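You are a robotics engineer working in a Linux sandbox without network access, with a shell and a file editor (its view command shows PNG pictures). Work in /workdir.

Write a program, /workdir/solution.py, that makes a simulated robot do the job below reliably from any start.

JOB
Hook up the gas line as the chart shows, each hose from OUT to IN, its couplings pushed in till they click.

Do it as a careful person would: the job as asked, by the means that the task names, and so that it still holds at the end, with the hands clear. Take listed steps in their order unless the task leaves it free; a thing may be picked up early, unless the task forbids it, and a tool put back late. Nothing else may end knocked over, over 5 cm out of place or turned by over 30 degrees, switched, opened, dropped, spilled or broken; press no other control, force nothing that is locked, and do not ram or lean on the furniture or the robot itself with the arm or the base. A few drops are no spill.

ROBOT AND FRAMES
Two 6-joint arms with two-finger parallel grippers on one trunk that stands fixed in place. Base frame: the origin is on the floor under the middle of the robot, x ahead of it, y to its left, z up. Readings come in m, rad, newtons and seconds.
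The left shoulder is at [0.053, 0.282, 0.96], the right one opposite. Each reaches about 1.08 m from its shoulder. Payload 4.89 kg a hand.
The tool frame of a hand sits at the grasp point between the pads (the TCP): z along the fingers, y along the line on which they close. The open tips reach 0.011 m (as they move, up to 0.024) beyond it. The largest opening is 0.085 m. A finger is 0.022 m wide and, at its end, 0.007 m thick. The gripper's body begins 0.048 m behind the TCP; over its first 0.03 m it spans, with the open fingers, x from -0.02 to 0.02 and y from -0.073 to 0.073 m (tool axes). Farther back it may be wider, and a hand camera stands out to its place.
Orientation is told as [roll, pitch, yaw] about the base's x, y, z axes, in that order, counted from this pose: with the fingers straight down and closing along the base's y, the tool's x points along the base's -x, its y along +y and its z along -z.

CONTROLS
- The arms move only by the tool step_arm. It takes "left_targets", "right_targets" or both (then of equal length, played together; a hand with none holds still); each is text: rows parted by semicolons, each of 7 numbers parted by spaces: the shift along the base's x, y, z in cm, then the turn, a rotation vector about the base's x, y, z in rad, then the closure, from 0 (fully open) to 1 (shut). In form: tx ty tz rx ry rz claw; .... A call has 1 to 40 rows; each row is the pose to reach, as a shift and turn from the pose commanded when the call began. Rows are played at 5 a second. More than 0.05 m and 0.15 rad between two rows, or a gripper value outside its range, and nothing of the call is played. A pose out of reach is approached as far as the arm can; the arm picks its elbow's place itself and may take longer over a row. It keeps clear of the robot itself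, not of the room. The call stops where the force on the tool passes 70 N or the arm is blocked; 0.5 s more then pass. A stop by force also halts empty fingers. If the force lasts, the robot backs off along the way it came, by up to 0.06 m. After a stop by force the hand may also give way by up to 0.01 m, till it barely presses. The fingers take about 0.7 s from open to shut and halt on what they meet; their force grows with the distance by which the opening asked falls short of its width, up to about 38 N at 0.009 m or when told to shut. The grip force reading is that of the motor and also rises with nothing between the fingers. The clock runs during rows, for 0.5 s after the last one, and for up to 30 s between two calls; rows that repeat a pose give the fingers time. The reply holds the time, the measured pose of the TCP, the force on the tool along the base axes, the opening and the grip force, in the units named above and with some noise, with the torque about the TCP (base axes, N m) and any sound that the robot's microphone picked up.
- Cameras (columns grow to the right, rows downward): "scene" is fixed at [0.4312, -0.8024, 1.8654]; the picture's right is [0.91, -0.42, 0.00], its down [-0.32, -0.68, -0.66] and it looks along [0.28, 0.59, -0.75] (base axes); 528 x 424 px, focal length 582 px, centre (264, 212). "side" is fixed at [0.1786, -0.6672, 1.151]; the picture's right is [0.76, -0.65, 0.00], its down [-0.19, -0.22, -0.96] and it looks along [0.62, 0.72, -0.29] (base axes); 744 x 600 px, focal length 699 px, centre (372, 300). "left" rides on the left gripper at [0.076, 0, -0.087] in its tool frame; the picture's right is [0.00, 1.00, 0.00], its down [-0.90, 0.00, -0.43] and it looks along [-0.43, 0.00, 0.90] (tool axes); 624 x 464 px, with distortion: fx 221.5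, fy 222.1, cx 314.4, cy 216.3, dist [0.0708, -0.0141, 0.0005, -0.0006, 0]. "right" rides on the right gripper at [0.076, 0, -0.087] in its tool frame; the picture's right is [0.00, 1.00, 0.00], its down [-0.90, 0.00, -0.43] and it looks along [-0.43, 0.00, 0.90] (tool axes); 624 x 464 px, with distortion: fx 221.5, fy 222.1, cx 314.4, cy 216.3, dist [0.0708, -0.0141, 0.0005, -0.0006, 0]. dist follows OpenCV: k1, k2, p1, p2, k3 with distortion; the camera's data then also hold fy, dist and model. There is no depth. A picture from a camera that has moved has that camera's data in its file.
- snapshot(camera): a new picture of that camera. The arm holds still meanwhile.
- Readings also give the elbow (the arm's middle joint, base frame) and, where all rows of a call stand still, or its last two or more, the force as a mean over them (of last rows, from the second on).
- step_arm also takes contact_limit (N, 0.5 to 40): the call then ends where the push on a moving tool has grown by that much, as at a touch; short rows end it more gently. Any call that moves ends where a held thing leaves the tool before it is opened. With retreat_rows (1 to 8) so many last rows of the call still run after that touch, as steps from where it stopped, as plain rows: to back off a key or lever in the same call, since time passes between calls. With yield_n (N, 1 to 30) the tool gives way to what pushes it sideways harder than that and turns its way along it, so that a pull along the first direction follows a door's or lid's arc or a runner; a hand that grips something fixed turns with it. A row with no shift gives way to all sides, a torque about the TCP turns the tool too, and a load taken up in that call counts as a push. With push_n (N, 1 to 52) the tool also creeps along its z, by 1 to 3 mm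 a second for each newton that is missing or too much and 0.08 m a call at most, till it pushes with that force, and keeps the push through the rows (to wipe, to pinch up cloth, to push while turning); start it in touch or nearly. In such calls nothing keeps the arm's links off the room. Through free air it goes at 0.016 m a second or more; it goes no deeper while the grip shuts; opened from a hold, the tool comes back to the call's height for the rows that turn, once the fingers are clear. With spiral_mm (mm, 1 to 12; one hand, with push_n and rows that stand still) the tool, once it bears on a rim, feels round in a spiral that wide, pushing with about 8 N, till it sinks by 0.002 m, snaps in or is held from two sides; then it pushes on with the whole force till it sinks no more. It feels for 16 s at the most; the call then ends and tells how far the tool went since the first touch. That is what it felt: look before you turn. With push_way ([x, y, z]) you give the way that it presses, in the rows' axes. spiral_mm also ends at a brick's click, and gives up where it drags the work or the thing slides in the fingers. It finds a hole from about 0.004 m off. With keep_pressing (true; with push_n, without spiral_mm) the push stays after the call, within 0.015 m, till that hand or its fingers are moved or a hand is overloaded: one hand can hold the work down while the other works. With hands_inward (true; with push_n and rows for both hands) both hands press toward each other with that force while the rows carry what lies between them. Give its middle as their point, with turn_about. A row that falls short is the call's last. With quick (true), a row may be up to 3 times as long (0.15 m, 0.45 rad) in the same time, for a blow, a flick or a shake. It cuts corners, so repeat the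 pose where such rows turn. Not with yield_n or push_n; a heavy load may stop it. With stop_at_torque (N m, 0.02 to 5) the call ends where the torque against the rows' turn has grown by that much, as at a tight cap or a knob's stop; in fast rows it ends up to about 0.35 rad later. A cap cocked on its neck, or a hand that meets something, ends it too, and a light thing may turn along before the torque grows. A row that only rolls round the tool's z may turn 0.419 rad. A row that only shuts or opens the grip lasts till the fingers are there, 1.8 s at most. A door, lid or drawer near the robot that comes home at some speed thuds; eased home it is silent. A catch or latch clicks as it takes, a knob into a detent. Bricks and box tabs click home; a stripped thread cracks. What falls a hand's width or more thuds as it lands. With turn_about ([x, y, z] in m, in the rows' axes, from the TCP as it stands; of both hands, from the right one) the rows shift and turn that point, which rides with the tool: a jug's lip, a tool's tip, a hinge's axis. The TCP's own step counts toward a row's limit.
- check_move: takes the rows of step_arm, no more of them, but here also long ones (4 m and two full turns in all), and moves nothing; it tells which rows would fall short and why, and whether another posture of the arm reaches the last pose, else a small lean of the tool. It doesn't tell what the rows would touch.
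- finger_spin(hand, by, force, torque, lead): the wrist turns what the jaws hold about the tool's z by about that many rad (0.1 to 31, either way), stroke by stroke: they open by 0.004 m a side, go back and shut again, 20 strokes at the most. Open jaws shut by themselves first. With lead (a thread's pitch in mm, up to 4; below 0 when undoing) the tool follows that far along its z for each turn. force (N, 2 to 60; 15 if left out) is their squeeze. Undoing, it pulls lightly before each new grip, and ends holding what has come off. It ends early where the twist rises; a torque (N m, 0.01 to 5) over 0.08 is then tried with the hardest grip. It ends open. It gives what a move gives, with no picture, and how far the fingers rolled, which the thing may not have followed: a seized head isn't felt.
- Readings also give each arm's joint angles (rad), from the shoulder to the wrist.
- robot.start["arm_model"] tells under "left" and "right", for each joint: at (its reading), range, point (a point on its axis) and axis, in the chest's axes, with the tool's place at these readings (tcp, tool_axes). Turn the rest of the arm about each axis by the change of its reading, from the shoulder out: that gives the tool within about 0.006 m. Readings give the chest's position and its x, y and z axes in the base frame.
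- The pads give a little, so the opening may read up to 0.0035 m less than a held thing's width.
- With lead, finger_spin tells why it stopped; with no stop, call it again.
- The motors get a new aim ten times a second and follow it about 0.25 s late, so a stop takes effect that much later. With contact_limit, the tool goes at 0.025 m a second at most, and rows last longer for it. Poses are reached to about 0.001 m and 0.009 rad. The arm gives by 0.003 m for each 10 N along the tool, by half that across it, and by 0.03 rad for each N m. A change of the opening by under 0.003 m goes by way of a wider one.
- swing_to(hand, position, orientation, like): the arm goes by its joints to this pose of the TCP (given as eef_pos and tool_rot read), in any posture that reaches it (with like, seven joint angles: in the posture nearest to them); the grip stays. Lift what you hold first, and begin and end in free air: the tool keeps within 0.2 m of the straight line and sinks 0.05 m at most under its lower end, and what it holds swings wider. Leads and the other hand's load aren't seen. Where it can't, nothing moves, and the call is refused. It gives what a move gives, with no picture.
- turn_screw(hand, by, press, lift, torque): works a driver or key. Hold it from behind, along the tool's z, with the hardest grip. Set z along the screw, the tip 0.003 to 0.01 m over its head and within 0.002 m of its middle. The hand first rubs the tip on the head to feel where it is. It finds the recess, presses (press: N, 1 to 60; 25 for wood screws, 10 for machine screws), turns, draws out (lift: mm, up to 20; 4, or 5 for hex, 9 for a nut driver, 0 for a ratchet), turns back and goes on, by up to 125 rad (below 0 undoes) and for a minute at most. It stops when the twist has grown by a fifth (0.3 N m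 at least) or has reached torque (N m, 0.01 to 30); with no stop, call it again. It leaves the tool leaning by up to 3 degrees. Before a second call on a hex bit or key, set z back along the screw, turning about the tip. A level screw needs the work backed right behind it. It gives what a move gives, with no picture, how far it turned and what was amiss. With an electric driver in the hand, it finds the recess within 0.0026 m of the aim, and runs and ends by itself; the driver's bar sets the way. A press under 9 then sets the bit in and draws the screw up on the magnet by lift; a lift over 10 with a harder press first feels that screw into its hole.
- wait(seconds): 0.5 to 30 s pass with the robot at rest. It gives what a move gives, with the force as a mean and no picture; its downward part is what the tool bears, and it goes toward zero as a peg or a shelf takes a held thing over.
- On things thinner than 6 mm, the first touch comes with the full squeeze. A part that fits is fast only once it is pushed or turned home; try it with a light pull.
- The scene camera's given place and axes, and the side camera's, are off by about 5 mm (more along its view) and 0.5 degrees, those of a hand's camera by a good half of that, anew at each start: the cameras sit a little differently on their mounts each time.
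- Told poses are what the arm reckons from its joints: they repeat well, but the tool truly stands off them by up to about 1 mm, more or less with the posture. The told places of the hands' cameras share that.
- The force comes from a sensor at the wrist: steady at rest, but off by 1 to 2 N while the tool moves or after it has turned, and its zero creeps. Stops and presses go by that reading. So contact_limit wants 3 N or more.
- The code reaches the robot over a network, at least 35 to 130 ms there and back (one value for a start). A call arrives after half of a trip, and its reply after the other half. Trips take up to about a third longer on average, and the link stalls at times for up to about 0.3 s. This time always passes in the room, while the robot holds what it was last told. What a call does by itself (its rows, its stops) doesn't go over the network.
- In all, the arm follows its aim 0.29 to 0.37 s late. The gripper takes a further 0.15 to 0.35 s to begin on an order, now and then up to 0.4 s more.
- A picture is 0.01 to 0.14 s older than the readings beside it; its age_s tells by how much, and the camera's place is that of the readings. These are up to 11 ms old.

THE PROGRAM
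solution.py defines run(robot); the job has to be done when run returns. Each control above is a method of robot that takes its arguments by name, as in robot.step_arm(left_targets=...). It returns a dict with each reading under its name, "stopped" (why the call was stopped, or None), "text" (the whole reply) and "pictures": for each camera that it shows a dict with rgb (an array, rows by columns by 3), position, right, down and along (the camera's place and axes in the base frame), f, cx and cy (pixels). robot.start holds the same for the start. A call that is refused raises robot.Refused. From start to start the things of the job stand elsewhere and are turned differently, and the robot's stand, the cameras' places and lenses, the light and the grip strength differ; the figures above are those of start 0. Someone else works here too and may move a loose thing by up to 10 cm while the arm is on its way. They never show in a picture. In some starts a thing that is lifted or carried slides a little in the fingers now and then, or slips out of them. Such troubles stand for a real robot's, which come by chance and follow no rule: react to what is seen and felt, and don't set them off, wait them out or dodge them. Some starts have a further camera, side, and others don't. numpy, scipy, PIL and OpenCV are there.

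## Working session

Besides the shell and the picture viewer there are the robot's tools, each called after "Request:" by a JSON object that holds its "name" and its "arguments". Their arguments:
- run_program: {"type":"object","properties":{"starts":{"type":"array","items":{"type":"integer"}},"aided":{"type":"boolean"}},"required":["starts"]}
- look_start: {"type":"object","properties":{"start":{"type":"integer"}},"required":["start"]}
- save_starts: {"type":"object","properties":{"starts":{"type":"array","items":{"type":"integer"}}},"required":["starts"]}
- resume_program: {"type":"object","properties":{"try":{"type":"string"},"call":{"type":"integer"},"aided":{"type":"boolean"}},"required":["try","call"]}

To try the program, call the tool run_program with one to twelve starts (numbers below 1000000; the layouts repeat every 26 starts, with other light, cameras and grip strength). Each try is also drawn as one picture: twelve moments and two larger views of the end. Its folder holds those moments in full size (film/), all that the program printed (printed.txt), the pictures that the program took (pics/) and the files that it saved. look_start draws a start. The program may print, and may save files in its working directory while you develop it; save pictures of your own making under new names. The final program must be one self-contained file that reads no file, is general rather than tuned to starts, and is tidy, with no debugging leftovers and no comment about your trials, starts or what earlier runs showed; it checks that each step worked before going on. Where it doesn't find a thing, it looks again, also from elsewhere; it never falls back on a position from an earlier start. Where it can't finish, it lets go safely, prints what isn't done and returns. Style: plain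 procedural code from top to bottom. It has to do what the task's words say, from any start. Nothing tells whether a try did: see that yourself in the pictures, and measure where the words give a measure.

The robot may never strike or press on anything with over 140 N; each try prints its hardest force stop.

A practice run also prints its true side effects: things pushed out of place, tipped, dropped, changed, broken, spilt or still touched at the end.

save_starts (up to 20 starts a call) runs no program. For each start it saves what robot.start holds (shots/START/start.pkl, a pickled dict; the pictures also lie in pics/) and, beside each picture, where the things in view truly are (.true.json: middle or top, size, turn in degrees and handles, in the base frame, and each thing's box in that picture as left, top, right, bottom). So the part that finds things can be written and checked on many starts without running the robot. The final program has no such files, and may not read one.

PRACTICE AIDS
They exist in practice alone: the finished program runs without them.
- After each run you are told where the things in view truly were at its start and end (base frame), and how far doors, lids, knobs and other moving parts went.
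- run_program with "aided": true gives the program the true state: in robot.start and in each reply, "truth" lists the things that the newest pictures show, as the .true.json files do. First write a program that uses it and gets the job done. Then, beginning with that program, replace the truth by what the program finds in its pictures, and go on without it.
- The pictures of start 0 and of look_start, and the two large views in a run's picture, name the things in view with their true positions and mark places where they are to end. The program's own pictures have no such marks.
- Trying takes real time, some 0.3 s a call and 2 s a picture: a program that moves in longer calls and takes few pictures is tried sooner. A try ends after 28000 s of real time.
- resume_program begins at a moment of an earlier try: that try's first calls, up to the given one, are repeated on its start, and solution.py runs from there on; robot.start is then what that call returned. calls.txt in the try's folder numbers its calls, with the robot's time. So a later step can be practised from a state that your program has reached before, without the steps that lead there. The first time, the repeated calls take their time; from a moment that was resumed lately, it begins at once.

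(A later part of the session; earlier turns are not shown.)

```bash
cd /workdir && cat src/20_cam.py src/30_ports.py src/50_arms.py
```

```text
# ---------------------------------------------------------------- geometry and cameras

def unit(v):
    v = np.asarray(v, float)
    return v / np.maximum(np.linalg.norm(v, axis=-1, keepdims=True), 1e-12)


def heading(yaw, pitch=0.0):
    """The unit vector with this bearing and rise."""
    yaw, pitch = np.broadcast_arrays(yaw, pitch)
    return np.stack([np.cos(yaw) * np.cos(pitch), np.sin(yaw) * np.cos(pitch), np.sin(pitch)], -1)


def bearing(v):
    return np.arctan2(v[..., 1], v[..., 0])


def wrap(angle):
    return (angle + np.pi) % (2 * np.pi) - np.pi


def mounted(view, mount):
    """The view with its camera shifted and turned (in its own axes) by the mounting error."""
    return dict(view, place=view["place"] + mount[:3] @ view["axes"],
                axes=Rotation.from_rotvec(mount[3:]).as_matrix() @ view["axes"])


def project(view, points):
    """Pixel columns and rows of points; off the picture for what lies behind the camera."""
    u, v, depth = np.moveaxis((np.asarray(points) - view["place"]) @ (view["lens"] @ view["axes"]).T, -1, 0)
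    ahead, depth = depth > 0.01, np.maximum(depth, 0.01)
    return np.where(ahead, u / depth, -99.0), np.where(ahead, v / depth, -99.0)


def rays(view, pixels):
    pixels = np.reshape(pixels, (-1, 2))
    return unit(np.c_[pixels, np.ones(len(pixels))] @ np.linalg.inv(view["lens"]).T @ view["axes"])


def sample(view, image, points, outside=0.0):
    """Values of an image of this view at the places where the points show."""
    u, v = project(view, points)
    count, width = u.size, 4096
    maps = np.zeros((2, -(-count // width) * width), np.float32)
    maps[0, :count], maps[1, :count] = u.ravel(), v.ravel()
    values = cv2.remap(image, maps[0].reshape(-1, width), maps[1].reshape(-1, width), cv2.INTER_LINEAR,
                       borderValue=(outside,) * 4)
    return values.reshape((-1,) + image.shape[2:])[:count].reshape(u.shape + image.shape[2:])


def grid(centre, across, upward, half_width, half_height, step):
    """Points of an upright patch, laid out like a picture of it."""
    columns = np.arange(-round(half_width / step), round(half_width / step) + 1) * step
    rows = np.arange(round(half_height / step), -round(half_height / step) - 1, -1) * step
    return centre + columns[None, :, None] * across + rows[:, None, None] * upward


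def meet(origins, directions):
    """The point nearest to all these rays."""
    normals = [np.eye(3) - np.outer(d, d) for d in directions]
    return np.linalg.solve(sum(normals), sum(n @ o for n, o in zip(normals, origins)))


def peaks(score, reach, least):
    """Rows and columns of the local maxima, best first."""
    top = cv2.dilate(score, np.ones((2 * reach + 1,) * 2, np.uint8))
    found = np.argwhere((score >= top) & (score > least))
    return found[np.argsort(-score[tuple(found.T)])]


def make_view(picture, hand):
    """A hand camera's picture without distortion, balanced so that the room's grey is 1, and its feature maps."""
    lens = np.array([[picture["f"], 0, picture["cx"]], [0, picture.get("fy", picture["f"]), picture["cy"]], [0, 0, 1]])
    height, width = picture["rgb"].shape[:2]
    u, v = cv2.initUndistortRectifyMap(lens, np.array(picture.get("dist", np.zeros(5)), float), None, lens,
                                       (width, height), cv2.CV_32FC1)
    rgb = cv2.remap(picture["rgb"], u, v, cv2.INTER_CUBIC, borderMode=cv2.BORDER_REPLICATE).astype(np.float32) + 4
    upper = rgb[:height // 2]
    rgb /= 3 * np.median((upper / upper.sum(2, keepdims=True)).reshape(-1, 3), 0) * np.median(upper)

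    zone = np.zeros((height, width), np.uint8)
    for side in (1, -1):
        cv2.fillPoly(zone, [np.int32(FINGER_ZONE * [side, 1] + lens[:2, 2])], 1)
    dark = cv2.morphologyEx(np.uint8(cv2.blur(rgb.max(2), (3, 3)) < 0.45) & zone, cv2.MORPH_OPEN, np.ones((5, 5)))
    fingers = cv2.dilate(dark, cv2.getStructuringElement(cv2.MORPH_ELLIPSE, (21, 21)))
    beyond = (u < 2) | (u > width - 3) | (v < 2) | (v > height - 3)

    red, green, blue = np.moveaxis(cv2.GaussianBlur(rgb, (0, 0), 0.5), 2, 0)
    hue = (red - green) / np.maximum(red - blue, 1e-3)
    warmth = (red - blue) / (red + green + blue)
    creamy = np.clip(cv2.GaussianBlur(np.clip(warmth, -0.03, 0.04), (0, 0), 0.7), -0.005, 0.02)
    return {"hand": hand, "lens": lens, "place": np.array(picture["position"], float),
            "axes": np.array([picture["right"], picture["down"], picture["along"]], float),
            "rgb": rgb, "hidden": np.float32(fingers | beyond),
            "amber": np.clip((warmth - 0.04) / 0.27, 0, 1) * np.clip((0.29 - abs(hue - 0.56)) / 0.1, 0, 1),
            "pale": np.log(np.minimum(np.minimum(red, green), 1.1 * blue)) + 12 * creamy}

# ---------------------------------------------------------------- ports, units and the chart

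def ring_match(view, points, step):
    """How much each place of a patch looks like a port: a grey ring round a dark bore, on paint."""
    half = round(0.015 / step)
    radius = np.hypot(*np.mgrid[-half:half + 1, -half:half + 1]) * step
    soft = max(step, 0.0015)
    ring = np.clip((RING_RADIUS - radius) / soft + 0.5, 0, 1) * np.clip((radius - BORE_RADIUS) / soft + 0.5, 0, 1)
    grey = sample(view, view["rgb"].min(2), points)
    grey[::2] += 0.03  # a ripple, so that blank patches match nothing
    return np.pad(cv2.matchTemplate(grey, ring.astype(np.float32), cv2.TM_CCOEFF_NORMED), half)


def find_rings(view):
    """Pixels of the row of ports in a view from the front, from left to right."""
    best, best_score = np.zeros((0, 3)), 0.0
    for distance in 0.2 * 1.06 ** np.arange(22):
        centre = view["place"] + distance * np.array([1.0, 0.0, -0.6])
        points = grid(centre, np.array([0.0, -1.0, 0.0]), UP, 1.6 * distance, 0.55 * distance, 0.002)
        score = ring_match(view, points, 0.002)
        found = peaks(score, 19, 0.63)[:16]
        places, scores = points[tuple(found.T)], score[tuple(found.T)]
        for a, b in itertools.combinations(places, 2):
            line = unit(b - a)
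            in_row = np.linalg.norm(np.cross(places - a, line), axis=1) < 0.005
            total = np.sum(scores[in_row] - 0.5)
            if abs(line[2]) < 0.25 and total > best_score:
                best, best_score = places[in_row], total
    return np.stack(project(view, best[np.argsort(-best[:, 1])]), -1)


def refine_ring(view, place, across, reach):
    """The pixel of the port that lies within reach of this place, or None."""
    points = grid(place, across, UP, 0.016 + reach, 0.016 + reach, 0.0005)
    score = ring_match(view, points, 0.0005)
    row, column = np.unravel_index(np.argmax(score), score.shape)
    around = grid(points[row, column], across, UP, 0.014, 0.014, 0.002)
    if score[row, column] < 0.65 or sample(view, view["hidden"], around, 1.0).max() > 0:
        return None
    return np.array(project(view, points[row, column]))


def row_axes(places):
    """The level directions into the units and along their row, to the right."""
    across = np.linalg.svd(places[:, :2] - places[:, :2].mean(0))[2][0]
    across = np.r_[across, 0.0] * -np.sign(across[1])
    return np.cross(UP, across), across


def adjust(views, sightings, places):
    """Fit the ports and both hand cameras' mounts to the sightings (view, port, pixel)."""
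    count = len(places)

    def unpack(x):
        return dict(zip(HANDS, x[:12].reshape(2, 6))), x[12:12 + 3 * count].reshape(-1, 3), x[12 + 3 * count:].reshape(-1, 3)

    def misfit(x):
        mounts, ports, slack = unpack(x)
        seen = [mounted(view, mounts[view["hand"]]) for view in views]
        pixels = [np.stack(project(view, ports + shift), -1) for view, shift in zip(seen, slack)]
        off = ports - ports.mean(0)
        return np.concatenate([np.ravel([pixels[v][k] - pixel for v, k, pixel in sightings]) / 0.35,
                               (x[:12].reshape(2, 6) / [0.003, 0.003, 0.006, 0.005, 0.005, 0.005]).ravel(),
                               slack.ravel() / 0.0004, off[:, 2] / 0.0005, off @ row_axes(ports)[0] / 0.001])

    start = np.concatenate([np.zeros(12), places.ravel(), np.zeros(3 * len(views))])
    fit = least_squares(misfit, start, loss="soft_l1", f_scale=2.0, x_scale=0.001)
    mounts, ports, _ = unpack(fit.x)
    return mounts, ports, 0.35 * np.sqrt(np.mean(fit.fun[:2 * len(sightings)] ** 2))


def first_ports(views):
    """Rough places of the ports from a pair of front views, or None if these disagree."""
    rings = [find_rings(view) for view in views]
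    if len(rings[0]) != len(rings[1]) or len(rings[0]) < 2 or len(rings[0]) % 2:
        return None
    origins = [view["place"] for view in views]
    places = np.array([meet(origins, pair) for pair in zip(*[rays(v, r) for v, r in zip(views, rings)])])
    off = places - places.mean(0)
    if np.abs(off[:, 2]).max() > 0.012 or np.abs(off @ row_axes(places)[0]).max() > 0.015:
        return None
    return places


def calibrate(views, places):
    """Exact ports, camera mounts and the fit's error in pixels; the first two views are the front pair."""
    mounts = {hand: np.zeros(6) for hand in HANDS}
    for used, reach in ((2, 0.010), (len(views), 0.014), (len(views), 0.005)):
        across = row_axes(places)[1]
        sightings = [(v, k, refine_ring(mounted(view, mounts[view["hand"]]), place, across, reach))
                     for v, view in enumerate(views[:used]) for k, place in enumerate(places)
                     if unit(place - view["place"]) @ np.cross(UP, across) > 0.45]
        sightings = [s for s in sightings if s[2] is not None]
        if len(sightings) < len(places):
            return mounts, places, np.inf
        mounts, places, error = adjust(views[:used], sightings, places)
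    return mounts, places, error


def read_units(views, places):
    """The units from left to right: their paint, and which of their ports is labelled IN and which OUT."""
    inward, across = row_axes(places)
    units = []
    for k, place in enumerate(places):
        face = grid(place + 0.006 * UP, across, UP, 0.018, 0.021, 0.001)
        clear = [v for v in views if sample(v, v["hidden"], face, 1.0).max() == 0]
        if not clear:
            return None
        view = max(clear, key=lambda v: (unit(place - v["place"]) @ inward) ** 2 / np.linalg.norm(place - v["place"]))
        patch = sample(view, view["rgb"], face)
        paint = np.median(patch[14:, np.r_[:4, -4:0]].reshape(-1, 3), 0)
        ink = np.linalg.norm(patch[:12] - paint, axis=2).mean(0)
        label = "OUT" if min(ink[3:7].mean(), ink[-7:-3].mean()) > 0.45 * ink[11:-11].mean() else "IN"
        if k == 0 or np.linalg.norm(place - places[k - 1]) > 0.65 * UNIT_WIDTH:
            units.append({"paint": paint})
        if label in units[-1]:
            return None
        units[-1][label] = k
    return units


def find_tiles(view, units, places):
    """For each unit, the pixel of the tile with its paint on the chart; None if there's no such row."""
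    rgb = cv2.GaussianBlur(view["rgb"], (0, 0), 0.6)
    paints = np.array([u["paint"] for u in units])
    tint = (rgb / rgb.sum(2, keepdims=True))[:, :, None] - paints / paints.sum(1, keepdims=True)
    nearest = np.linalg.norm(tint, axis=3).argmin(2)
    paper = cv2.dilate(rgb.min(2), np.ones((31, 31)))
    inked = (rgb.min(2) < 0.62 * paper) & (view["hidden"] == 0)
    over_units = unit(places.mean(0) + 0.13 * UP - view["place"])[2]
    choices = []
    for k in range(len(units)):
        density = cv2.blur(np.float32(inked & (nearest == k)), (13, 13))
        _, _, stats, centres = cv2.connectedComponentsWithStats(np.uint8(density > 0.3))
        choices.append([(c, np.sqrt(area)) for (_, _, w, h, area), c in zip(stats[1:], centres[1:])
                        if area > 120 and 0.5 < w / h < 2 and rays(view, c)[0, 2] > over_units])
    best, best_flaw = None, 0.5
    for tiles in itertools.product(*choices):
        pixels, sizes = np.array([t[0] for t in tiles]), np.array([t[1] for t in tiles])
        steps = np.diff(pixels[np.argsort(pixels[:, 0])], axis=0)
        flaw = np.abs(steps - steps.mean(0)).max() / np.linalg.norm(steps.mean(0)) + sizes.std() / sizes.mean()
        if flaw < best_flaw:
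            best, best_flaw = pixels, flaw
    return best


def read_chart(views, units, places):
    """The links (OUT port, IN port) in the chart's order, and the places of its tiles; None if unclear."""
    pixels = [find_tiles(view, units, places) for view in views]
    if any(p is None for p in pixels):
        return None
    bundles = [rays(view, p) for view, p in zip(views, pixels)]
    orders = [list(np.argsort(-bearing(bundle))) for bundle in bundles]
    chain = [units[k] for k in orders[0]]
    links = [(a.get("OUT"), b.get("IN")) for a, b in zip(chain, chain[1:])]
    if orders[0] != orders[1] or {p for link in links for p in link} != set(range(len(places))):
        return None
    return links, np.array([meet([view["place"] for view in views], pair) for pair in zip(*bundles)])


# ---------------------------------------------------------------- moving and looking

def tool_axes(yaw, lean):
    """The axes (as columns) of a tool that points down, its fingertips leaning toward the bearing yaw."""
    return Rotation.from_euler("yz", [-lean, yaw]).as_matrix() @ DOWN


def measured(rig, hand):
    """The tool's pose as last read, and its axes."""
    reading = rig["reading"]
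    axes = rig["axes"] @ Rotation.from_euler("xyz", reading[hand + "_tool_rot"]).as_matrix() @ DOWN
    angles = reading[hand + "_joint angles"]
    rough_yaw = SIDE[hand] * (angles[-1] - angles[0])
    yaw = rough_yaw + wrap(bearing(axes[:, 1]) - np.pi / 2 - rough_yaw)
    lean = np.arctan2(axes[:, 2] @ heading(yaw), -axes[2, 2])
    return np.r_[rig["axes"] @ (reading[hand + "_eef_pos"] - rig["origin"]), yaw, lean], axes


def changed(pose, **values):
    return np.array([values.get(name, old) for name, old in zip(("x", "y", "z", "yaw", "lean"), pose)])


def between(poses, step, turn):
    """The way through these poses in steps no longer than given, without the first pose."""
    way = []
    for a, b in zip(poses, poses[1:]):
        count = int(max(np.linalg.norm(b[:3] - a[:3]) / step, np.linalg.norm(b[3:] - a[3:]) / turn)) + 1
        way += list(np.linspace(a, b, count + 1)[1:])
    return way


def closure(gap):
    return np.interp(gap, [0.0, 0.025, 0.0345, 0.059, OPENING], [1.0, 0.7, 0.6, 0.3, 0.0])


def rows(rig, hand, poses, gap):
    """The rows that take the hand through these poses, with its fingers this far apart."""
    start, axes = measured(rig, hand)
    table, turn = [], np.zeros(3)
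    for pose in poses:
        short = Rotation.from_matrix(tool_axes(*pose[3:]) @ axes.T).as_rotvec()
        long = short - 2 * np.pi * unit(short)
        turn = short if np.linalg.norm(short - turn) <= np.linalg.norm(long - turn) else long
        table.append(np.r_[100 * (pose[:3] - start[:3]) @ rig["axes"], turn @ rig["axes"], closure(gap)])
    return table


def still(gap, count):
    return [np.r_[np.zeros(6), closure(gap)]] * count


def targets(tables):
    return {hand + "_targets": "; ".join(" ".join(f"{value:.5f}" for value in row) for row in table)
            for hand, table in tables.items()}


def listen(rig, reply):
    """Keep the sounds that a reply tells of, and hand it on."""
    for line in reply["text"].splitlines():
        if line.startswith("heard"):
            rig["heard"] += re.findall("snap|pop", line)
    return reply


def play(rig, tables, **options):
    """One call of step_arm; says whether it ran to its end."""
    rig["reading"] = listen(rig, rig["robot"].step_arm(**targets(tables), **options))
    return not rig["reading"]["stopped"]


def move(rig, paths, gap, step=0.045, **options):
    """Take each hand along its path; says whether all arrived."""
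    ways = {hand: between([measured(rig, hand)[0], *path], step, 0.14) for hand, path in paths.items()}
    count = max(map(len, ways.values()))
    ways = {hand: way + way[-1:] * (count + 1 - len(way)) for hand, way in ways.items()}
    while count >= 0:
        turned = np.max([np.abs(np.array(way)[:, 3] - measured(rig, hand)[0][3]) for hand, way in ways.items()], 0)
        length = min(40, np.argmax(np.r_[turned, np.inf] > 2.9))
        if not play(rig, {hand: rows(rig, hand, way[:length], gap) for hand, way in ways.items()}, **options):
            return False
        ways, count = {hand: way[length:] for hand, way in ways.items()}, count - length
    return all(np.all(np.abs(measured(rig, hand)[0] - path[-1]) < [0.004] * 3 + [0.04] * 2)
               for hand, path in paths.items())


def set_fingers(rig, hand, gap):
    """Open or shut the fingers where they are; gives the opening that results."""
    play(rig, {hand: still(gap, 5)})
    return rig["reading"][hand + "_width"]


def hands_for(y):
    """Both hands, the one nearer to this y first."""
    return sorted(HANDS, key=lambda hand: -SIDE[hand] * y)


def in_reach(rig, hand, path):
    way = between([measured(rig, hand)[0], *path], 0.3, 1.0)
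    reply = listen(rig, rig["robot"].check_move(**targets({hand: rows(rig, hand, way, OPENING)})))
    return "fall short" not in reply["text"]


def in_rig_frame(rig, view):
    view = mounted(view, rig["mounts"][view["hand"]])
    return dict(view, place=rig["axes"] @ (view["place"] - rig["origin"]), axes=view["axes"] @ rig["axes"].T)


def look(rig, hand):
    reply = listen(rig, rig["robot"].snapshot(camera=hand))
    return in_rig_frame(rig, make_view(reply["pictures"][hand], hand))


def look_from(rig, poses, offset=(0.0, 0.0, 0.0)):
    """Both hands' views from these poses of the left hand and their mirror images."""
    views = []
    for pose in poses:
        paths = {hand: [pose * [1, SIDE[hand], 1, SIDE[hand], 1] + np.r_[offset, 0, 0]] for hand in HANDS}
        move(rig, paths, OPENING) or move(rig, paths, OPENING)
        views += [look(rig, hand) for hand in HANDS]
    return views


def study_rig(rig):
    """Find the ports, set the rig's frame and the cameras' mounts by them, and read the chart."""
    for shift in VIEW_SHIFTS:
        views = look_from(rig, [FRONT_VIEW + shift * [1, 1, 1, 1, -1]])
        places = first_ports(views)
        if places is None:
            continue
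        views += look_from(rig, PORT_VIEWS + shift / 3, places.mean(0) - PORT_HEIGHT * UP)
        mounts, places, error = calibrate(views, places)
        views = [mounted(view, mounts[view["hand"]]) for view in views]
        units = read_units(views, places) if error < 0.5 else None
        chart = units and read_chart(views[:2], units, places)
        if not chart:
            continue
        inward, across = row_axes(places)
        origin, axes = places.mean(0) - PORT_HEIGHT * UP, np.array([inward, -across, UP])
        ports, tiles = (places - origin) @ axes.T, (chart[1] - origin) @ axes.T
        middles = [np.mean([ports[u[label], 1] for label in ("IN", "OUT") if label in u]) for u in units]
        right, left = min(middles) - UNIT_WIDTH / 2, max(middles) + UNIT_WIDTH / 2
        solids = [((0, right, 0), (UNIT_DEPTH, left, UNIT_HEIGHT)),
                  ((0.018, right + 0.012, 0), (UNIT_DEPTH, left - 0.012, VESSEL_TOP)),
                  (tiles.min(0) * [1, 1, 0] - [0.04, 0.07, 0], tiles.max(0) + [0.06, 0.07, 0.12])]
        rig.update(origin=origin, axes=axes, mounts=mounts, ports=ports, links=chart[0], row=(right, left), solids=solids)
        return True
    return False


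def read_bench(rig, views):
    """The hoses that these views show, from the couplings seated in ports and the loose ones."""
    known = [seated(rig, port) for port in sorted(rig["latched"])]
    volume = amber_volume(rig, views)
    return find_hoses(rig, volume, known + find_couplings(rig, views, volume, known))


def is_sure(hose):
    return hose["margin"] > SURE_MARGIN


def loose_ends(hose):
    return [end for end in hose["ends"] if end["port"] is None]


def coupling_in(rig, views, port):
    """The coupling that these views show in the port, with how far it stands out from home; or None."""
    home = seated(rig, port)
    fit = fit_coupling(rig, views, home, [0.003, 0.001, 0, 0.03, 0], (0.003, 0.002, 0.0015))
    return dict(fit, port=port, out=(home["tail"] - fit["tail"])[0]) if fit["score"] > 0.4 else None


def inspect_port(rig, port):
    """The coupling in the port as one hand sees it from close by, or None; the hand then goes back."""
    y = rig["ports"][port, 1]
    hand = hands_for(y)[0]
    start, coupling = measured(rig, hand)[0], None
    for pose in CLOSE_VIEWS:
        if coupling is None and move(rig, {hand: [changed(pose, y=y + SIDE[hand] * pose[1])]}, OPENING):
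            coupling = coupling_in(rig, [look(rig, hand)], port)
    move(rig, {hand: [start]}, OPENING)
    return coupling


def check_ports(rig, views):
    """The latched couplings that have crept out and need a press; a port counts as open again if that is no help."""
    crept = []
    for port in sorted(rig["latched"]):
        coupling = coupling_in(rig, views, port) or inspect_port(rig, port)
        if coupling is None or (port in rig["pressed"] and coupling["out"] > UNLATCHED):
            rig["latched"].remove(port)
            rig["pressed"].discard(port)
        elif port not in rig["pressed"] and coupling["out"] > CREPT:
            crept.append(coupling)
    return crept


def unfinished(rig):
    return [link for link in rig["links"] if not set(link) <= rig["latched"]]


def count_open(hoses):
    """How many hoses with a loose end are made out for sure."""
    return sum(is_sure(hose) and bool(loose_ends(hose)) for hose in hoses)


def survey(rig):
    """The hoses on the bench, looked at again from elsewhere till all are made out, and the couplings to press."""
    looks, crept = [], []
    for shift in np.roll(VIEW_SHIFTS, -rig["idle"], 0)[:3]:
        views = look_from(rig, BENCH_VIEWS + shift)
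        if not looks:
            crept = check_ports(rig, views)
        looks.append(read_bench(rig, views))
        if crept or count_open(looks[-1]) >= len(unfinished(rig)):
            break
    return max(reversed(looks), key=count_open), crept
```

```bash
cd /workdir && cat src/40_hoses.py; cat dev/debug.py; cat dev/ed.py; cat dev/judge.py; cat dev/t_bench.py
```

```text
# ---------------------------------------------------------------- couplings and hoses

def in_sight(rig, view, points):
    """Which points the view shows, hidden by neither the fingers nor the units."""
    seen, eye = sample(view, view["hidden"], points, 1.0) < 0.5, view["place"]
    for depth in (0.004, UNIT_DEPTH / 2, UNIT_DEPTH):
        share = (depth - eye[0]) / np.maximum(points[..., 0] - eye[0], 1e-6)
        y, z = [eye[i] + share * (points[..., i] - eye[i]) for i in (1, 2)]
        seen &= ~((points[..., 0] > depth) & (y > rig["row"][0]) & (y < rig["row"][1]) & (z < UNIT_HEIGHT))
    return seen


def grip_point(coupling):
    return coupling["tail"] + GRIP_AT * coupling["axis"]


def shows(rig, view, tails, axes):
    return in_sight(rig, view, tails) & in_sight(rig, view, tails + SLEEVE_TO * axes)


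def views_of(rig, views, coupling):
    """The views that show this coupling, nearest first."""
    return sorted((view for view in views if shows(rig, view, coupling["tail"], coupling["axis"])),
                  key=lambda view: np.linalg.norm(view["place"] - coupling["tail"]))


def coupling_match(view, tails, axes, gap):
    """How well couplings at these poses fit a view, 0 to 1; edges are probed a gap to either side."""
    flank = unit(np.cross(axes, tails + GRIP_AT * axes - view["place"]))
    facing = np.cross(axes, flank)

    def probe(name, along, beside=0.0, toward=0.0):
        along, beside, toward = [np.ravel(a)[None, :, None] for a in np.broadcast_arrays(along, beside, toward)]
        return sample(view, view[name],
                      tails[:, None] + along * axes[:, None] + beside * flank[:, None] + toward * facing[:, None])

    def edge(inner, outer):
        covered = probe("amber", *outer)
        return np.mean((1 - covered) * np.tanh((probe("pale", *inner) - probe("pale", *outer)) / 0.2) + 0.25 * covered, 1)

    body = np.linspace(SLEEVE_FROM + 0.004, SLEEVE_TO - 0.004, 5)
    sides = [edge((body, s * (SLEEVE_RADIUS - gap)), (body, s * (SLEEVE_RADIUS + gap))) for s in (1, -1)]
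    rim = ([-0.006, -0.0045, 0.0045, 0.006], [0.0053, 0.0066, 0.0066, 0.0053])
    ends = [edge((at - s * gap, *rim), (at + s * gap, *rim)) for at, s in ((SLEEVE_FROM, -1), (SLEEVE_TO, 1))]
    behind = [-0.003, -0.007, -0.011, -0.016]
    beside_tube = np.maximum(*[probe("amber", behind, s * 0.0045).mean(1) for s in (1, -1)])
    tube = probe("amber", behind).mean(1) * (1 - 0.3 * beside_tube)
    cut = probe("amber", -gap, 0, TUBE_RADIUS)[:, 0] - probe("amber", gap, 0, TUBE_RADIUS)[:, 0]
    terms = np.clip([sides[0], sides[1], 0.5 * (np.maximum(*ends) + np.mean(ends, 0)), tube, cut], 0, 1)
    return (1 - probe("amber", body).mean(1)) * np.prod(0.03 + terms, 0) ** 0.4


def coupling_score(rig, views, tails, axes, gap=0.003):
    """The match in all views that show a pose, nearer ones counting more, less a little for a raised pose."""
    total, weights = np.zeros(len(tails)), np.full(len(tails), 1e-6)
    for view in views:
        seen = shows(rig, view, tails, axes)
        if seen.any():
            weight = 1 / np.sum((tails[seen] - view["place"]) ** 2, 1)
            total[seen] += weight * coupling_match(view, tails[seen], axes[seen], gap)
            weights[seen] += weight
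    raised = np.minimum(tails[:, 2] + GRIP_AT * axes[:, 2] - SLEEVE_RADIUS, 0.01) / 0.01 + 2 * np.abs(axes[:, 2])
    return total / weights * (1 - 0.04 * raised)


def fit_coupling(rig, views, guess, spread, gaps=(0.003, 0.003, 0.002, 0.002, 0.0015, 0.0015)):
    """The pose near a guess that fits best; spread is how far its place, bearing and rise are varied at first."""
    views = views_of(rig, views, guess)[:3]
    best = np.r_[grip_point(guess), bearing(guess["axis"]), np.arcsin(guess["axis"][2])]
    spread = np.array(spread) * ([1] * 5 if len(views) > 1 else [1, 1, 0, 1, 0])
    random = np.random.default_rng(0)
    for gap in gaps:
        poses = best + np.vstack([np.zeros(5), random.normal(size=(300, 5))]) * spread
        if spread[2] > 0:
            poses[1::3, 2], poses[1::3, 4] = SLEEVE_RADIUS, 0.0
            poses[:, 2] = np.maximum(poses[:, 2], SLEEVE_RADIUS + 0.014 * np.abs(np.sin(poses[:, 4])))
        axes = heading(poses[:, 3], poses[:, 4])
        best = poses[np.argmax(coupling_score(rig, views, poses[:, :3] - GRIP_AT * axes, axes, gap))]
        spread *= 0.6
    axis = heading(best[3], best[4])
    tail = best[:3] - GRIP_AT * axis
    return {"tail": tail, "axis": axis, "port": None, "score": coupling_score(rig, views, tail[None], axis[None])[0]}


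def amber_volume(rig, views):
    """For cells over the bench, how surely a tube runs through them."""
    corner = np.array([BENCH_FRONT - 0.10, rig["row"][0] - 0.42, TUBE_RADIUS])
    shape = np.int32(np.array([0.68, rig["row"][1] + 0.42 - corner[1], 0.088]) / CELL)
    floor = corner + np.moveaxis(np.indices((*shape[:2], 1)), 0, -1)[:, :, 0] * CELL
    logs, weights = np.zeros((2, shape[2], *shape[:2]), np.float32)
    for view in views:
        tube = cv2.GaussianBlur(view["amber"], (0, 0), 0.9)
        tube /= np.maximum(cv2.dilate(tube, np.ones((7, 7))), 0.6)
        layers = np.dstack([np.log(0.02 + tube), 1 - view["hidden"]])
        nearness = np.float32(in_sight(rig, view, floor) / np.linalg.norm(floor - view["place"], axis=-1))
        for level in range(shape[2]):
            plane = np.c_[[0, CELL[1], 0], [CELL[0], 0, 0], corner + level * CELL * UP - view["place"]]
            cut = cv2.warpPerspective(layers, view["lens"] @ view["axes"] @ plane, (shape[1], shape[0]),
                                      flags=cv2.INTER_LINEAR | cv2.WARP_INVERSE_MAP)
            weight = nearness * (cut[..., 1] > 0.99)
            logs[level] += weight * cut[..., 0]
            weights[level] += weight
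    amber = np.where(weights > 0, np.exp(logs / np.maximum(weights, 1e-6)), UNSEEN)
    return {"corner": corner, "amber": np.moveaxis(amber, 0, 2), "shown": np.moveaxis(weights > 0, 0, 2)}


def amber_at(volume, points):
    index = np.rint((points - volume["corner"]) / CELL).astype(int)
    index[..., 2] = np.maximum(index[..., 2], 0)
    inside = np.all((index >= 0) & (index < volume["amber"].shape), -1)
    amber = np.where(inside, volume["amber"][tuple(np.moveaxis(index * inside[..., None], -1, 0))], 0.1)
    return np.where(points[..., 0] < BENCH_FRONT, np.maximum(amber, UNSEEN), amber)


def paint_volume(volume, points, levels, change):
    """Change the cells over these points, up to so many levels."""
    index = np.clip(np.rint((points - volume["corner"]) / CELL).astype(int), 0, np.array(volume["amber"].shape) - 1)
    cells = index[..., 0], index[..., 1], slice(levels)
    volume["amber"][cells] = change(volume["amber"][cells])


def seated(rig, port):
    """The coupling that is home in this port."""
    return {"tail": rig["ports"][port] - SLEEVE_TO * INWARD, "axis": INWARD, "port": port, "score": 0.8}


def partner_of(rig, port):
    """The port at the other end of this one's link."""
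    return next(sum(link) - port for link in rig["links"] if port in link)


def find_couplings(rig, views, volume, known):
    """Further couplings, where a tube ends in a pale sleeve; only two views together can show a raised one."""
    cells = np.argwhere((volume["amber"] > 0.45) & volume["shown"])
    flat = cells[:, 2] == 1
    raised = np.isin(cells[:, 2], (3, 5, 7, 9, 11))
    guesses = [np.zeros((0, 6))]
    for yaw, pitch in itertools.product(np.arange(36) * np.pi / 18, (0.0, -0.35, 0.25)):
        axis = heading(yaw, pitch)
        places = volume["corner"] + cells[raised | (flat & (pitch == 0))] * CELL + 0.001 * UP
        places = places[(places[:, 2] + SLEEVE_TO * axis[2] > 0.005) & (amber_at(volume, places + 0.006 * axis) < 0.6)]
        along = amber_at(volume, places[:, None] + np.outer([-0.005, -0.010, 0.006, 0.014, 0.024], axis))
        places = places[along[:, :2].min(1) - along[:, 2:].mean(1) > 0.4]
        guesses.append(np.c_[places + 0.001 * axis, np.tile(axis, (len(places), 1))])
    tails, axes = np.hsplit(np.vstack(guesses), 2)
    sure = (tails[:, 2] < SLEEVE_RADIUS + 0.002) | (sum(np.int32(shows(rig, view, tails, axes)) for view in views) > 1)
    tails, axes = tails[sure], axes[sure]
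    scores = coupling_score(rig, views, tails, axes)

    def same_as(coupling, points):
        offsets = points - grip_point(coupling)
        lines = [unit(grip_point(coupling) - view["place"]) for view in views if in_sight(rig, view, coupling["tail"])]
        return np.any([np.linalg.norm(offsets, axis=-1) < 0.014]
                      + [np.linalg.norm(np.cross(offsets, line), axis=-1) < 0.008 for line in lines], 0)

    for coupling in known:
        scores[same_as(coupling, tails + GRIP_AT * axes)] = 0
    found = []
    for _ in range(2 * len(rig["ports"]) - len(known)):
        if not np.any(scores > 0.15):
            break
        k = np.argmax(scores)
        guess = {"tail": tails[k], "axis": axes[k]}
        fit = fit_coupling(rig, views, guess, [0.002, 0.002, 0.003, 0.1, 0.12])
        for coupling in (guess, fit):
            scores[same_as(coupling, tails + GRIP_AT * axes)] = 0
        if fit["score"] > 0.3 and not any(same_as(other, grip_point(fit)) for other in known + found):
            found.append(fit)
    return found


def trace(volume, end):
    """Follow the tube from a coupling's tail by a beam search; gives whole-length paths and their costs."""
    turns = np.array(list(itertools.product([-0.6, -0.4, -0.23, -0.1, 0, 0.1, 0.23, 0.4, 0.6], [-0.2, 0, 0.2])))
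    count = round(TUBE_LENGTH / TRACE_STEP)
    paths, ways = np.tile(end["tail"], (2, 1, 1)), np.tile(-end["axis"], (2, 1))
    costs, bends = np.zeros(2), np.array([1.0, -1.0])
    for k in range(count):
        sideways = unit(np.cross(UP, ways))[:, None]
        new_ways = unit(ways[:, None] + turns[:, :1] * sideways + turns[:, 1:] * np.cross(ways[:, None], sideways))
        lowest = np.maximum((TUBE_RADIUS - paths[:, -1, 2:]) / TRACE_STEP, -0.6)
        new_ways = heading(bearing(new_ways), np.arcsin(np.clip(new_ways[..., 2], lowest, 0.6)))
        places = paths[:, -1, None] + TRACE_STEP * new_ways
        amber = amber_at(volume, places) * amber_at(volume, (places + paths[:, -1, None]) / 2)
        at_rest = TRACE_STEP / BEND_RADIUS * (abs(k + 0.5 - count / 2) * TRACE_STEP < np.pi / 2 * BEND_RADIUS)
        strain = (turns[:, 0] - at_rest * bends[:, None]) ** 2 + turns[:, 1] ** 2
        total = (costs[:, None] - 0.5 * np.log(amber) + 4.0 * strain + 3.0 * (places[..., 2] - TUBE_RADIUS)).ravel()
        order = np.argsort(total)[:4000]
        parent, child = np.divmod(order, len(turns))
        state = np.c_[places[parent, child] / [0.004, 0.004, 0.006], bearing(new_ways[parent, child]) / 0.25, bends[parent]]
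        first = np.sort(np.unique(np.int64(np.rint(state)) @ 1000 ** np.arange(5), return_index=True)[1])[:500]
        parent, child = parent[first], child[first]
        paths = np.concatenate([paths[parent], places[parent, child][:, None]], 1)
        ways, costs, bends = new_ways[parent, child], total[order[first]], bends[parent]
    return paths, costs


def join(paths, costs, end):
    """The cost and the path of the trace that best arrives at this coupling."""
    miss = paths[:, -1] - end["tail"]
    along = miss @ end["axis"]
    aside = np.linalg.norm((miss - along[:, None] * end["axis"]) * [1, 1, 0.5], axis=1)
    askew = np.linalg.norm(unit(paths[:, -1] - paths[:, -2]) - end["axis"], axis=1)
    total = costs + (along / 0.012) ** 2 + (aside / 0.006) ** 2 + 3 * askew ** 2
    return total.min(), paths[np.argmin(total)]


def pair_up(rig, volume, ends):
    """The hoses that best pair these couplings, each with the margin by which it beats any pairing without it.

    When all couplings are in sight, two that are left over make a hose even if their tube can't be followed.
    """
    traces = [trace(volume, end) for end in ends]
    clear = [end["score"] > CLEAR_SCORE for end in ends]
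    finished = {port for link in rig["links"] if set(link) <= rig["latched"] for port in link}
    pairs = {}
    for i, j in itertools.combinations(range(len(ends)), 2):
        (cost, path, a, b), back = sorted([(*join(*traces[a], ends[b]), a, b) for a, b in ((i, j), (j, i))], key=lambda way: way[0])
        cost += min(back[0] - cost, 6.0) / 2
        ports = {ends[i]["port"], ends[j]["port"]}
        allowed = any(ports == set(link) for link in rig["links"]) or (None in ports and not ports & finished)
        left_over = clear[i] and clear[j] and sum(clear) == len(rig["ports"])
        if allowed and (cost < WORST_TRACE or left_over or ports <= finished):
            doubt = sum(40 * max(0.7 - ends[k]["score"], 0) for k in (i, j))
            pairs[i, j] = {"ends": [ends[a], ends[b]], "path": path, "cost": min(cost, WORST_TRACE) + doubt}
    plans = [()]
    for pair in pairs:
        plans += [plan + (pair,) for plan in plans if len(plan) < len(rig["links"]) and not set(pair) & set(sum(plan, ()))]
    worth = np.array([sum(WORST_TRACE + 10 - pairs[pair]["cost"] for pair in plan) for plan in plans])
    return [dict(pairs[pair], margin=worth.max() - max(w for w, plan in zip(worth, plans) if pair not in plan))
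            for pair in plans[np.argmax(worth)]]


def find_hoses(rig, volume, ends):
    """The hoses of these couplings; a path starts at its hose's first end, and the other end may be a guess."""
    for end in (end for end in ends if end["score"] > CLEAR_SCORE):
        under = grid(grip_point(end), end["axis"], np.cross(UP, end["axis"]), 0.022, 0.011, 0.001)
        paint_volume(volume, under, 2, lambda amber: np.maximum(amber, 0.4))
    hoses = [dict(hose, shown=amber_at(volume, hose["path"]) > 0.45) for hose in pair_up(rig, volume, ends)]
    for hose in (hose for hose in hoses if hose["cost"] < WORST_TRACE):
        for a, b in zip(hose["path"], hose["path"][1:]):
            around = grid((a + b) / 2, unit(b - a), np.cross(UP, unit(b - a)), 0.006, 0.007, 0.001)
            paint_volume(volume, around, None, lambda amber: np.minimum(amber, UNSEEN))
    unpaired = [end for end in ends if not any(end is other for hose in hoses for other in hose["ends"])]
    for end in sorted(unpaired, key=lambda end: (end["port"] is None, -end["score"]))[:len(rig["ports"]) - 2 * len(hoses)]:
        paths, costs = trace(volume, end)
        guess = {"tail": paths[0, -1], "axis": unit(paths[0, -1] - paths[0, -2]), "port": None, "score": 0.0}
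        hoses.append({"ends": [end, guess], "path": paths[0], "cost": costs[0], "margin": 0.0,
                      "shown": amber_at(volume, paths[0]) > 0.45})
    return hoses



# ======== development hooks
import pickle, time as _time
_LOG = []
def _r(a, n=3):
    return np.round(np.asarray(a, float), n).tolist()
def _say(rig, *a):
    print('%.0f' % rig['reading']['time'], *a, file=open('log.txt', 'a'))
def _state(rig):
    return pickle.loads(pickle.dumps({k: v for k, v in rig.items() if k not in ('robot', 'reading', 'raw', 'bench_raw')}))
_look = look
def look(rig, hand):
    reply = listen(rig, rig["robot"].snapshot(camera=hand))
    pic = reply["pictures"][hand]
    rig.setdefault('raw', []).append((hand, pic, reply.get('truth')))
    return in_rig_frame(rig, make_view(pic, hand))
def _keep(rig, kind, count, **kw):
    _LOG.append(1)
    pickle.dump(dict(kind=kind, time=rig['reading']['time'], rig=_state(rig), raw=rig['raw'][-count:], **kw), open('d%02d_%s.pkl' % (len(_LOG), kind), 'wb'))
_read_bench = read_bench
def read_bench(rig, views):
    hoses = _read_bench(rig, views)
    rig['raw'] = rig['bench_raw']
    _keep(rig, 'survey', len(views), hoses=hoses)
    _say(rig, 'd%d' % len(_LOG), 'survey', sorted(rig['latched']), ' '.join('<%s c%.0f m%.0f>' % (' '.join(str(e['port']) if e['port'] is not None else '(%.0f,%.0f,%.0f|%.1f|%.1f)' % (*(grip_point(e) * 1000), bearing(e['axis']), e['score']) for e in h['ends']), h['cost'], h['margin']) for h in hoses if any(e['port'] is None for e in h['ends']) or h['cost'] > 25))
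    return hoses
_choose = choose
def choose(rig, hoses):
    plan = _choose(rig, hoses)
    _say(rig, '  plan', plan and (plan['port'], plan['hand'], _r(plan['handle']['point']), _r(plan['handle']['yaw'], 2), plan['handle']['radius'], 'SHIFT %s' % _r(plan['way'][-1]) if 'way' in plan else 'plug %s' % (plan['hoist'] and 'HIGH ' * (plan['hoist'][0] > 0.4) + '%.2f' % (plan['hoist'][2] - rig['ports'][plan['port'], 1]))), [(s[2], round(float(trouble(rig, hoses, *s)), 1)) for s in list_steps(rig, hoses)])
    return plan
_look_closer = look_closer
def look_closer(rig, hand, handle):
    new = _look_closer(rig, hand, handle)
    _keep(rig, 'close', 1, handle=handle, new=new)
    _say(rig, '  d%d close' % len(_LOG), new and (_r(1000 * (new['point'] - handle['point']), 1), _r(new['point'][2] * 1000, 1), new['end'] and (_r(new['end']['axis'][2], 2), _r(new['end']['score'], 2))))
    return new
_play = play
def play(rig, tables, **options):
    ok = _play(rig, tables, **options)
    notes = [l for l in rig['reading']['text'].splitlines() if l.startswith(('heard', 'stopped')) or 'first touch' in l or 'short' in l]
    if len(tables) == 1 and len(list(tables.values())[0]) == 3 and not options:
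        rig['pulled'] = rig['reading'][list(tables)[0] + '_wrist_force'][0]
    if notes or 'push_n' in options:
        h = list(tables)[0]
        _say(rig, '    ', list(options), _r(measured(rig, h)[0]), _r(rig['reading'][h + '_wrist_force'], 1), rig['reading'][h + '_width'], [n.replace('; the commanded pose is now the measured one', '').replace('it sank and bears again, or is held from two sides', 'sank')[-90:] for n in notes])
    return ok
def _wrap(name):
    f = globals()[name]
    def g(rig, hand, *a, **k):
        out = f(rig, hand, *a, **k)
        if not out or name in ('push_home', 'feel_in'):
            _say(rig, '  ', name, bool(out), _r(measured(rig, hand)[0]), _r(rig['reading'][hand + '_wrist_force'], 1), rig['reading'][hand + '_width'])
        return out
    globals()[name] = g
for _n in ('take', 'feel_in', 'push_home', 'plug', 'shift_hose', 'set_down'):
    _wrap(_n)
_move = move
def move(rig, paths, gap, **k):
    ok = _move(rig, paths, gap, **k)
    if not ok and not rig['reading']['stopped']:
        _say(rig, '    missed', {h: _r(measured(rig, h)[0] - p[-1]) for h, p in paths.items()})
    return ok

_in_reach = in_reach
def in_reach(rig, hand, path):
    ok = _in_reach(rig, hand, path)
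    if not ok:
        way = between([measured(rig, hand)[0], *path], 0.3, 1.0)
        t = rig["robot"].check_move(**targets({hand: rows(rig, hand, way, OPENING)}))["text"]
        m = re.search(r'row (\d+)', t[t.find('fall short') - 40:] if t.find('fall short') > 40 else t)
        _say(rig, '    unreach', hand, _r(path[2], 2), m and _r(way[min(int(m.group(1)), len(way)) - 1], 2), t[t.find('fall short') + 10:][:110].replace('\n', ' '))
    return ok

_slide_since = slide_since
def slide_since(rig, hand, first, end):
    out = _slide_since(rig, hand, first, end)
    _say(rig, '    slide %.1f' % (1000 * out))
    return out
_push_home = push_home
def push_home(rig, hand, port, held):
    here, axes = measured(rig, hand)
    _say(rig, '    inbore', hand, port, _r(1000 * (here[:3] + axes @ held - rig['ports'][port]), 1), _r(here[3:]))
    out = _push_home(rig, hand, port, held)
    here, axes = measured(rig, hand)
    _say(rig, '    pushed', out, _r(1000 * (here[:3] + axes @ held - rig['ports'][port]), 1), _r(here[3:]))
    return out

_coupling_in = coupling_in
def coupling_in(rig, views, port):
    out = _coupling_in(rig, views, port)
    rig.setdefault('outs', []).append('%d:%s' % (port, out and '%.1f' % (1000 * out['out'])) + '*' * (len(views) == 1))
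    return out
_check_ports = check_ports
def check_ports(rig, views):
    rig['outs'] = []
    before = set(rig['latched'])
    out = _check_ports(rig, views)
    _say(rig, '  ports', ' '.join(rig['outs']), 'CREPT' * bool(out), 'STRUCK' * (before != rig['latched']))
    return out
_seat = seat
def seat(rig, hand):
    a = measured(rig, hand)[0]
    _seat(rig, hand)
    _say(rig, '    seat', _r(1000 * (measured(rig, hand)[0] - a)[:3], 1), _r(rig['reading'][hand + '_wrist_force'], 1))

_look_from = look_from
def look_from(rig, *a, **k):
    views = _look_from(rig, *a, **k)
    rig['bench_raw'] = rig['raw'][-len(views):]
    return views
def sub(f,a,b,n=1):
    s=open(f).read(); assert s.count(a)>=1,(f,a); open(f,'w').write(s.replace(a,b,n))
def between(f,a,b,new):
    s=open(f).read(); i=s.index(a); j=s.index(b,i) if b else len(s); open(f,'w').write(s[:i]+new+s[j:])
# judge.py run-prefix...: short account of each try from its log
import sys,glob,re,os
for a in sys.argv[1:]:
    for d in sorted(glob.glob('runs/'+a+'*'),key=lambda d:int(d.split('start')[1])):
        if not os.path.exists(d+'/log.txt'): continue
        L=open(d+'/log.txt').read().splitlines()
        c=lambda k:sum(k in l for l in L)
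        seq=''.join((('s' if 'SHIFT' in l else ' H' if 'HIGH' in l else ' ')+re.search(r'plan \((\d)',l).group(1) if 'plan (' in l else ' ?' if 'plan None' in l else '!t' if 'take False' in l else '!p' if 'plug False' in l else '!h' if 'push_home False' in l else '!f' if 'feel_in False' in l else '(slid%s)'%l.split()[-1] if ' slide ' in l and float(l.split()[-1])>2 else '(LOST)' if 'left the tool' in l else '!s' if 'shift_hose False' in l else '*CREPT' if 'CREPT' in l else '*STRUCK' if 'STRUCK' in l else '*POP' if 'pop' in l else '') for l in L).replace('s',' s').replace('! s','!s')
        print(os.path.basename(d),L[-1].split()[0]+'s','surveys',c('survey'),'|',seq,'|',open(d+'/printed.txt').read().strip().splitlines()[-1:][0][:40] if open(d+'/printed.txt').read().strip() else '')
exec(open('dev/load.py').read())
exec(open('dev/show.py').read().split("if __name__")[0].split("\n",1)[1])
def in_reach(rig,hand,path): return all(np.hypot(p[0]+0.869-0.053,p[1]-0.282*SIDE[hand])<0.945 for p in path)
ims=[]
for a in sys.argv[1:]:
    d,k=a.split(':'); f=sorted(glob.glob('runs/%s/d*_survey.pkl'%d))[-1] if k=='last' else 'runs/%s/d%02d_survey.pkl'%(d,int(k))
    D=pickle.load(open(f,'rb')); rig=D['rig']; rig['setbacks']=[]; rig['idle']=0; views=[torig(rig,make_view(p,h)) for h,p,t in D['raw']]
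    D['hoses']=hoses=read_bench(rig,views); plan=choose(rig,hoses)
    print(a,' '.join('<%s c%.0f m%.0f>' % (' '.join(str(e['port']) if e['port'] is not None else '(%.0f,%.0f,%.0f|%.1f|%.1f)' % (*(grip_point(e) * 1000), bearing(e['axis']), e['score']) for e in h['ends']), h['cost'], h['margin']) for h in hoses))
    print('   ',plan and (plan['port'],plan['hand'],plan['handle']['point'].round(3),plan['way'][-1].round(2) if 'way' in plan else 'plug'))
    im=topdown(D); cv2.putText(im,a,(3,14),0,0.5,(255,255,0),1); ims.append(im)
n=3 if len(ims)>4 else 2; ims+=[ims[0]*0]*(-len(ims)%n)
Image.fromarray(np.vstack([np.hstack(ims[i:i+n]) for i in range(0,len(ims),n)])).save('v/a.png')
```

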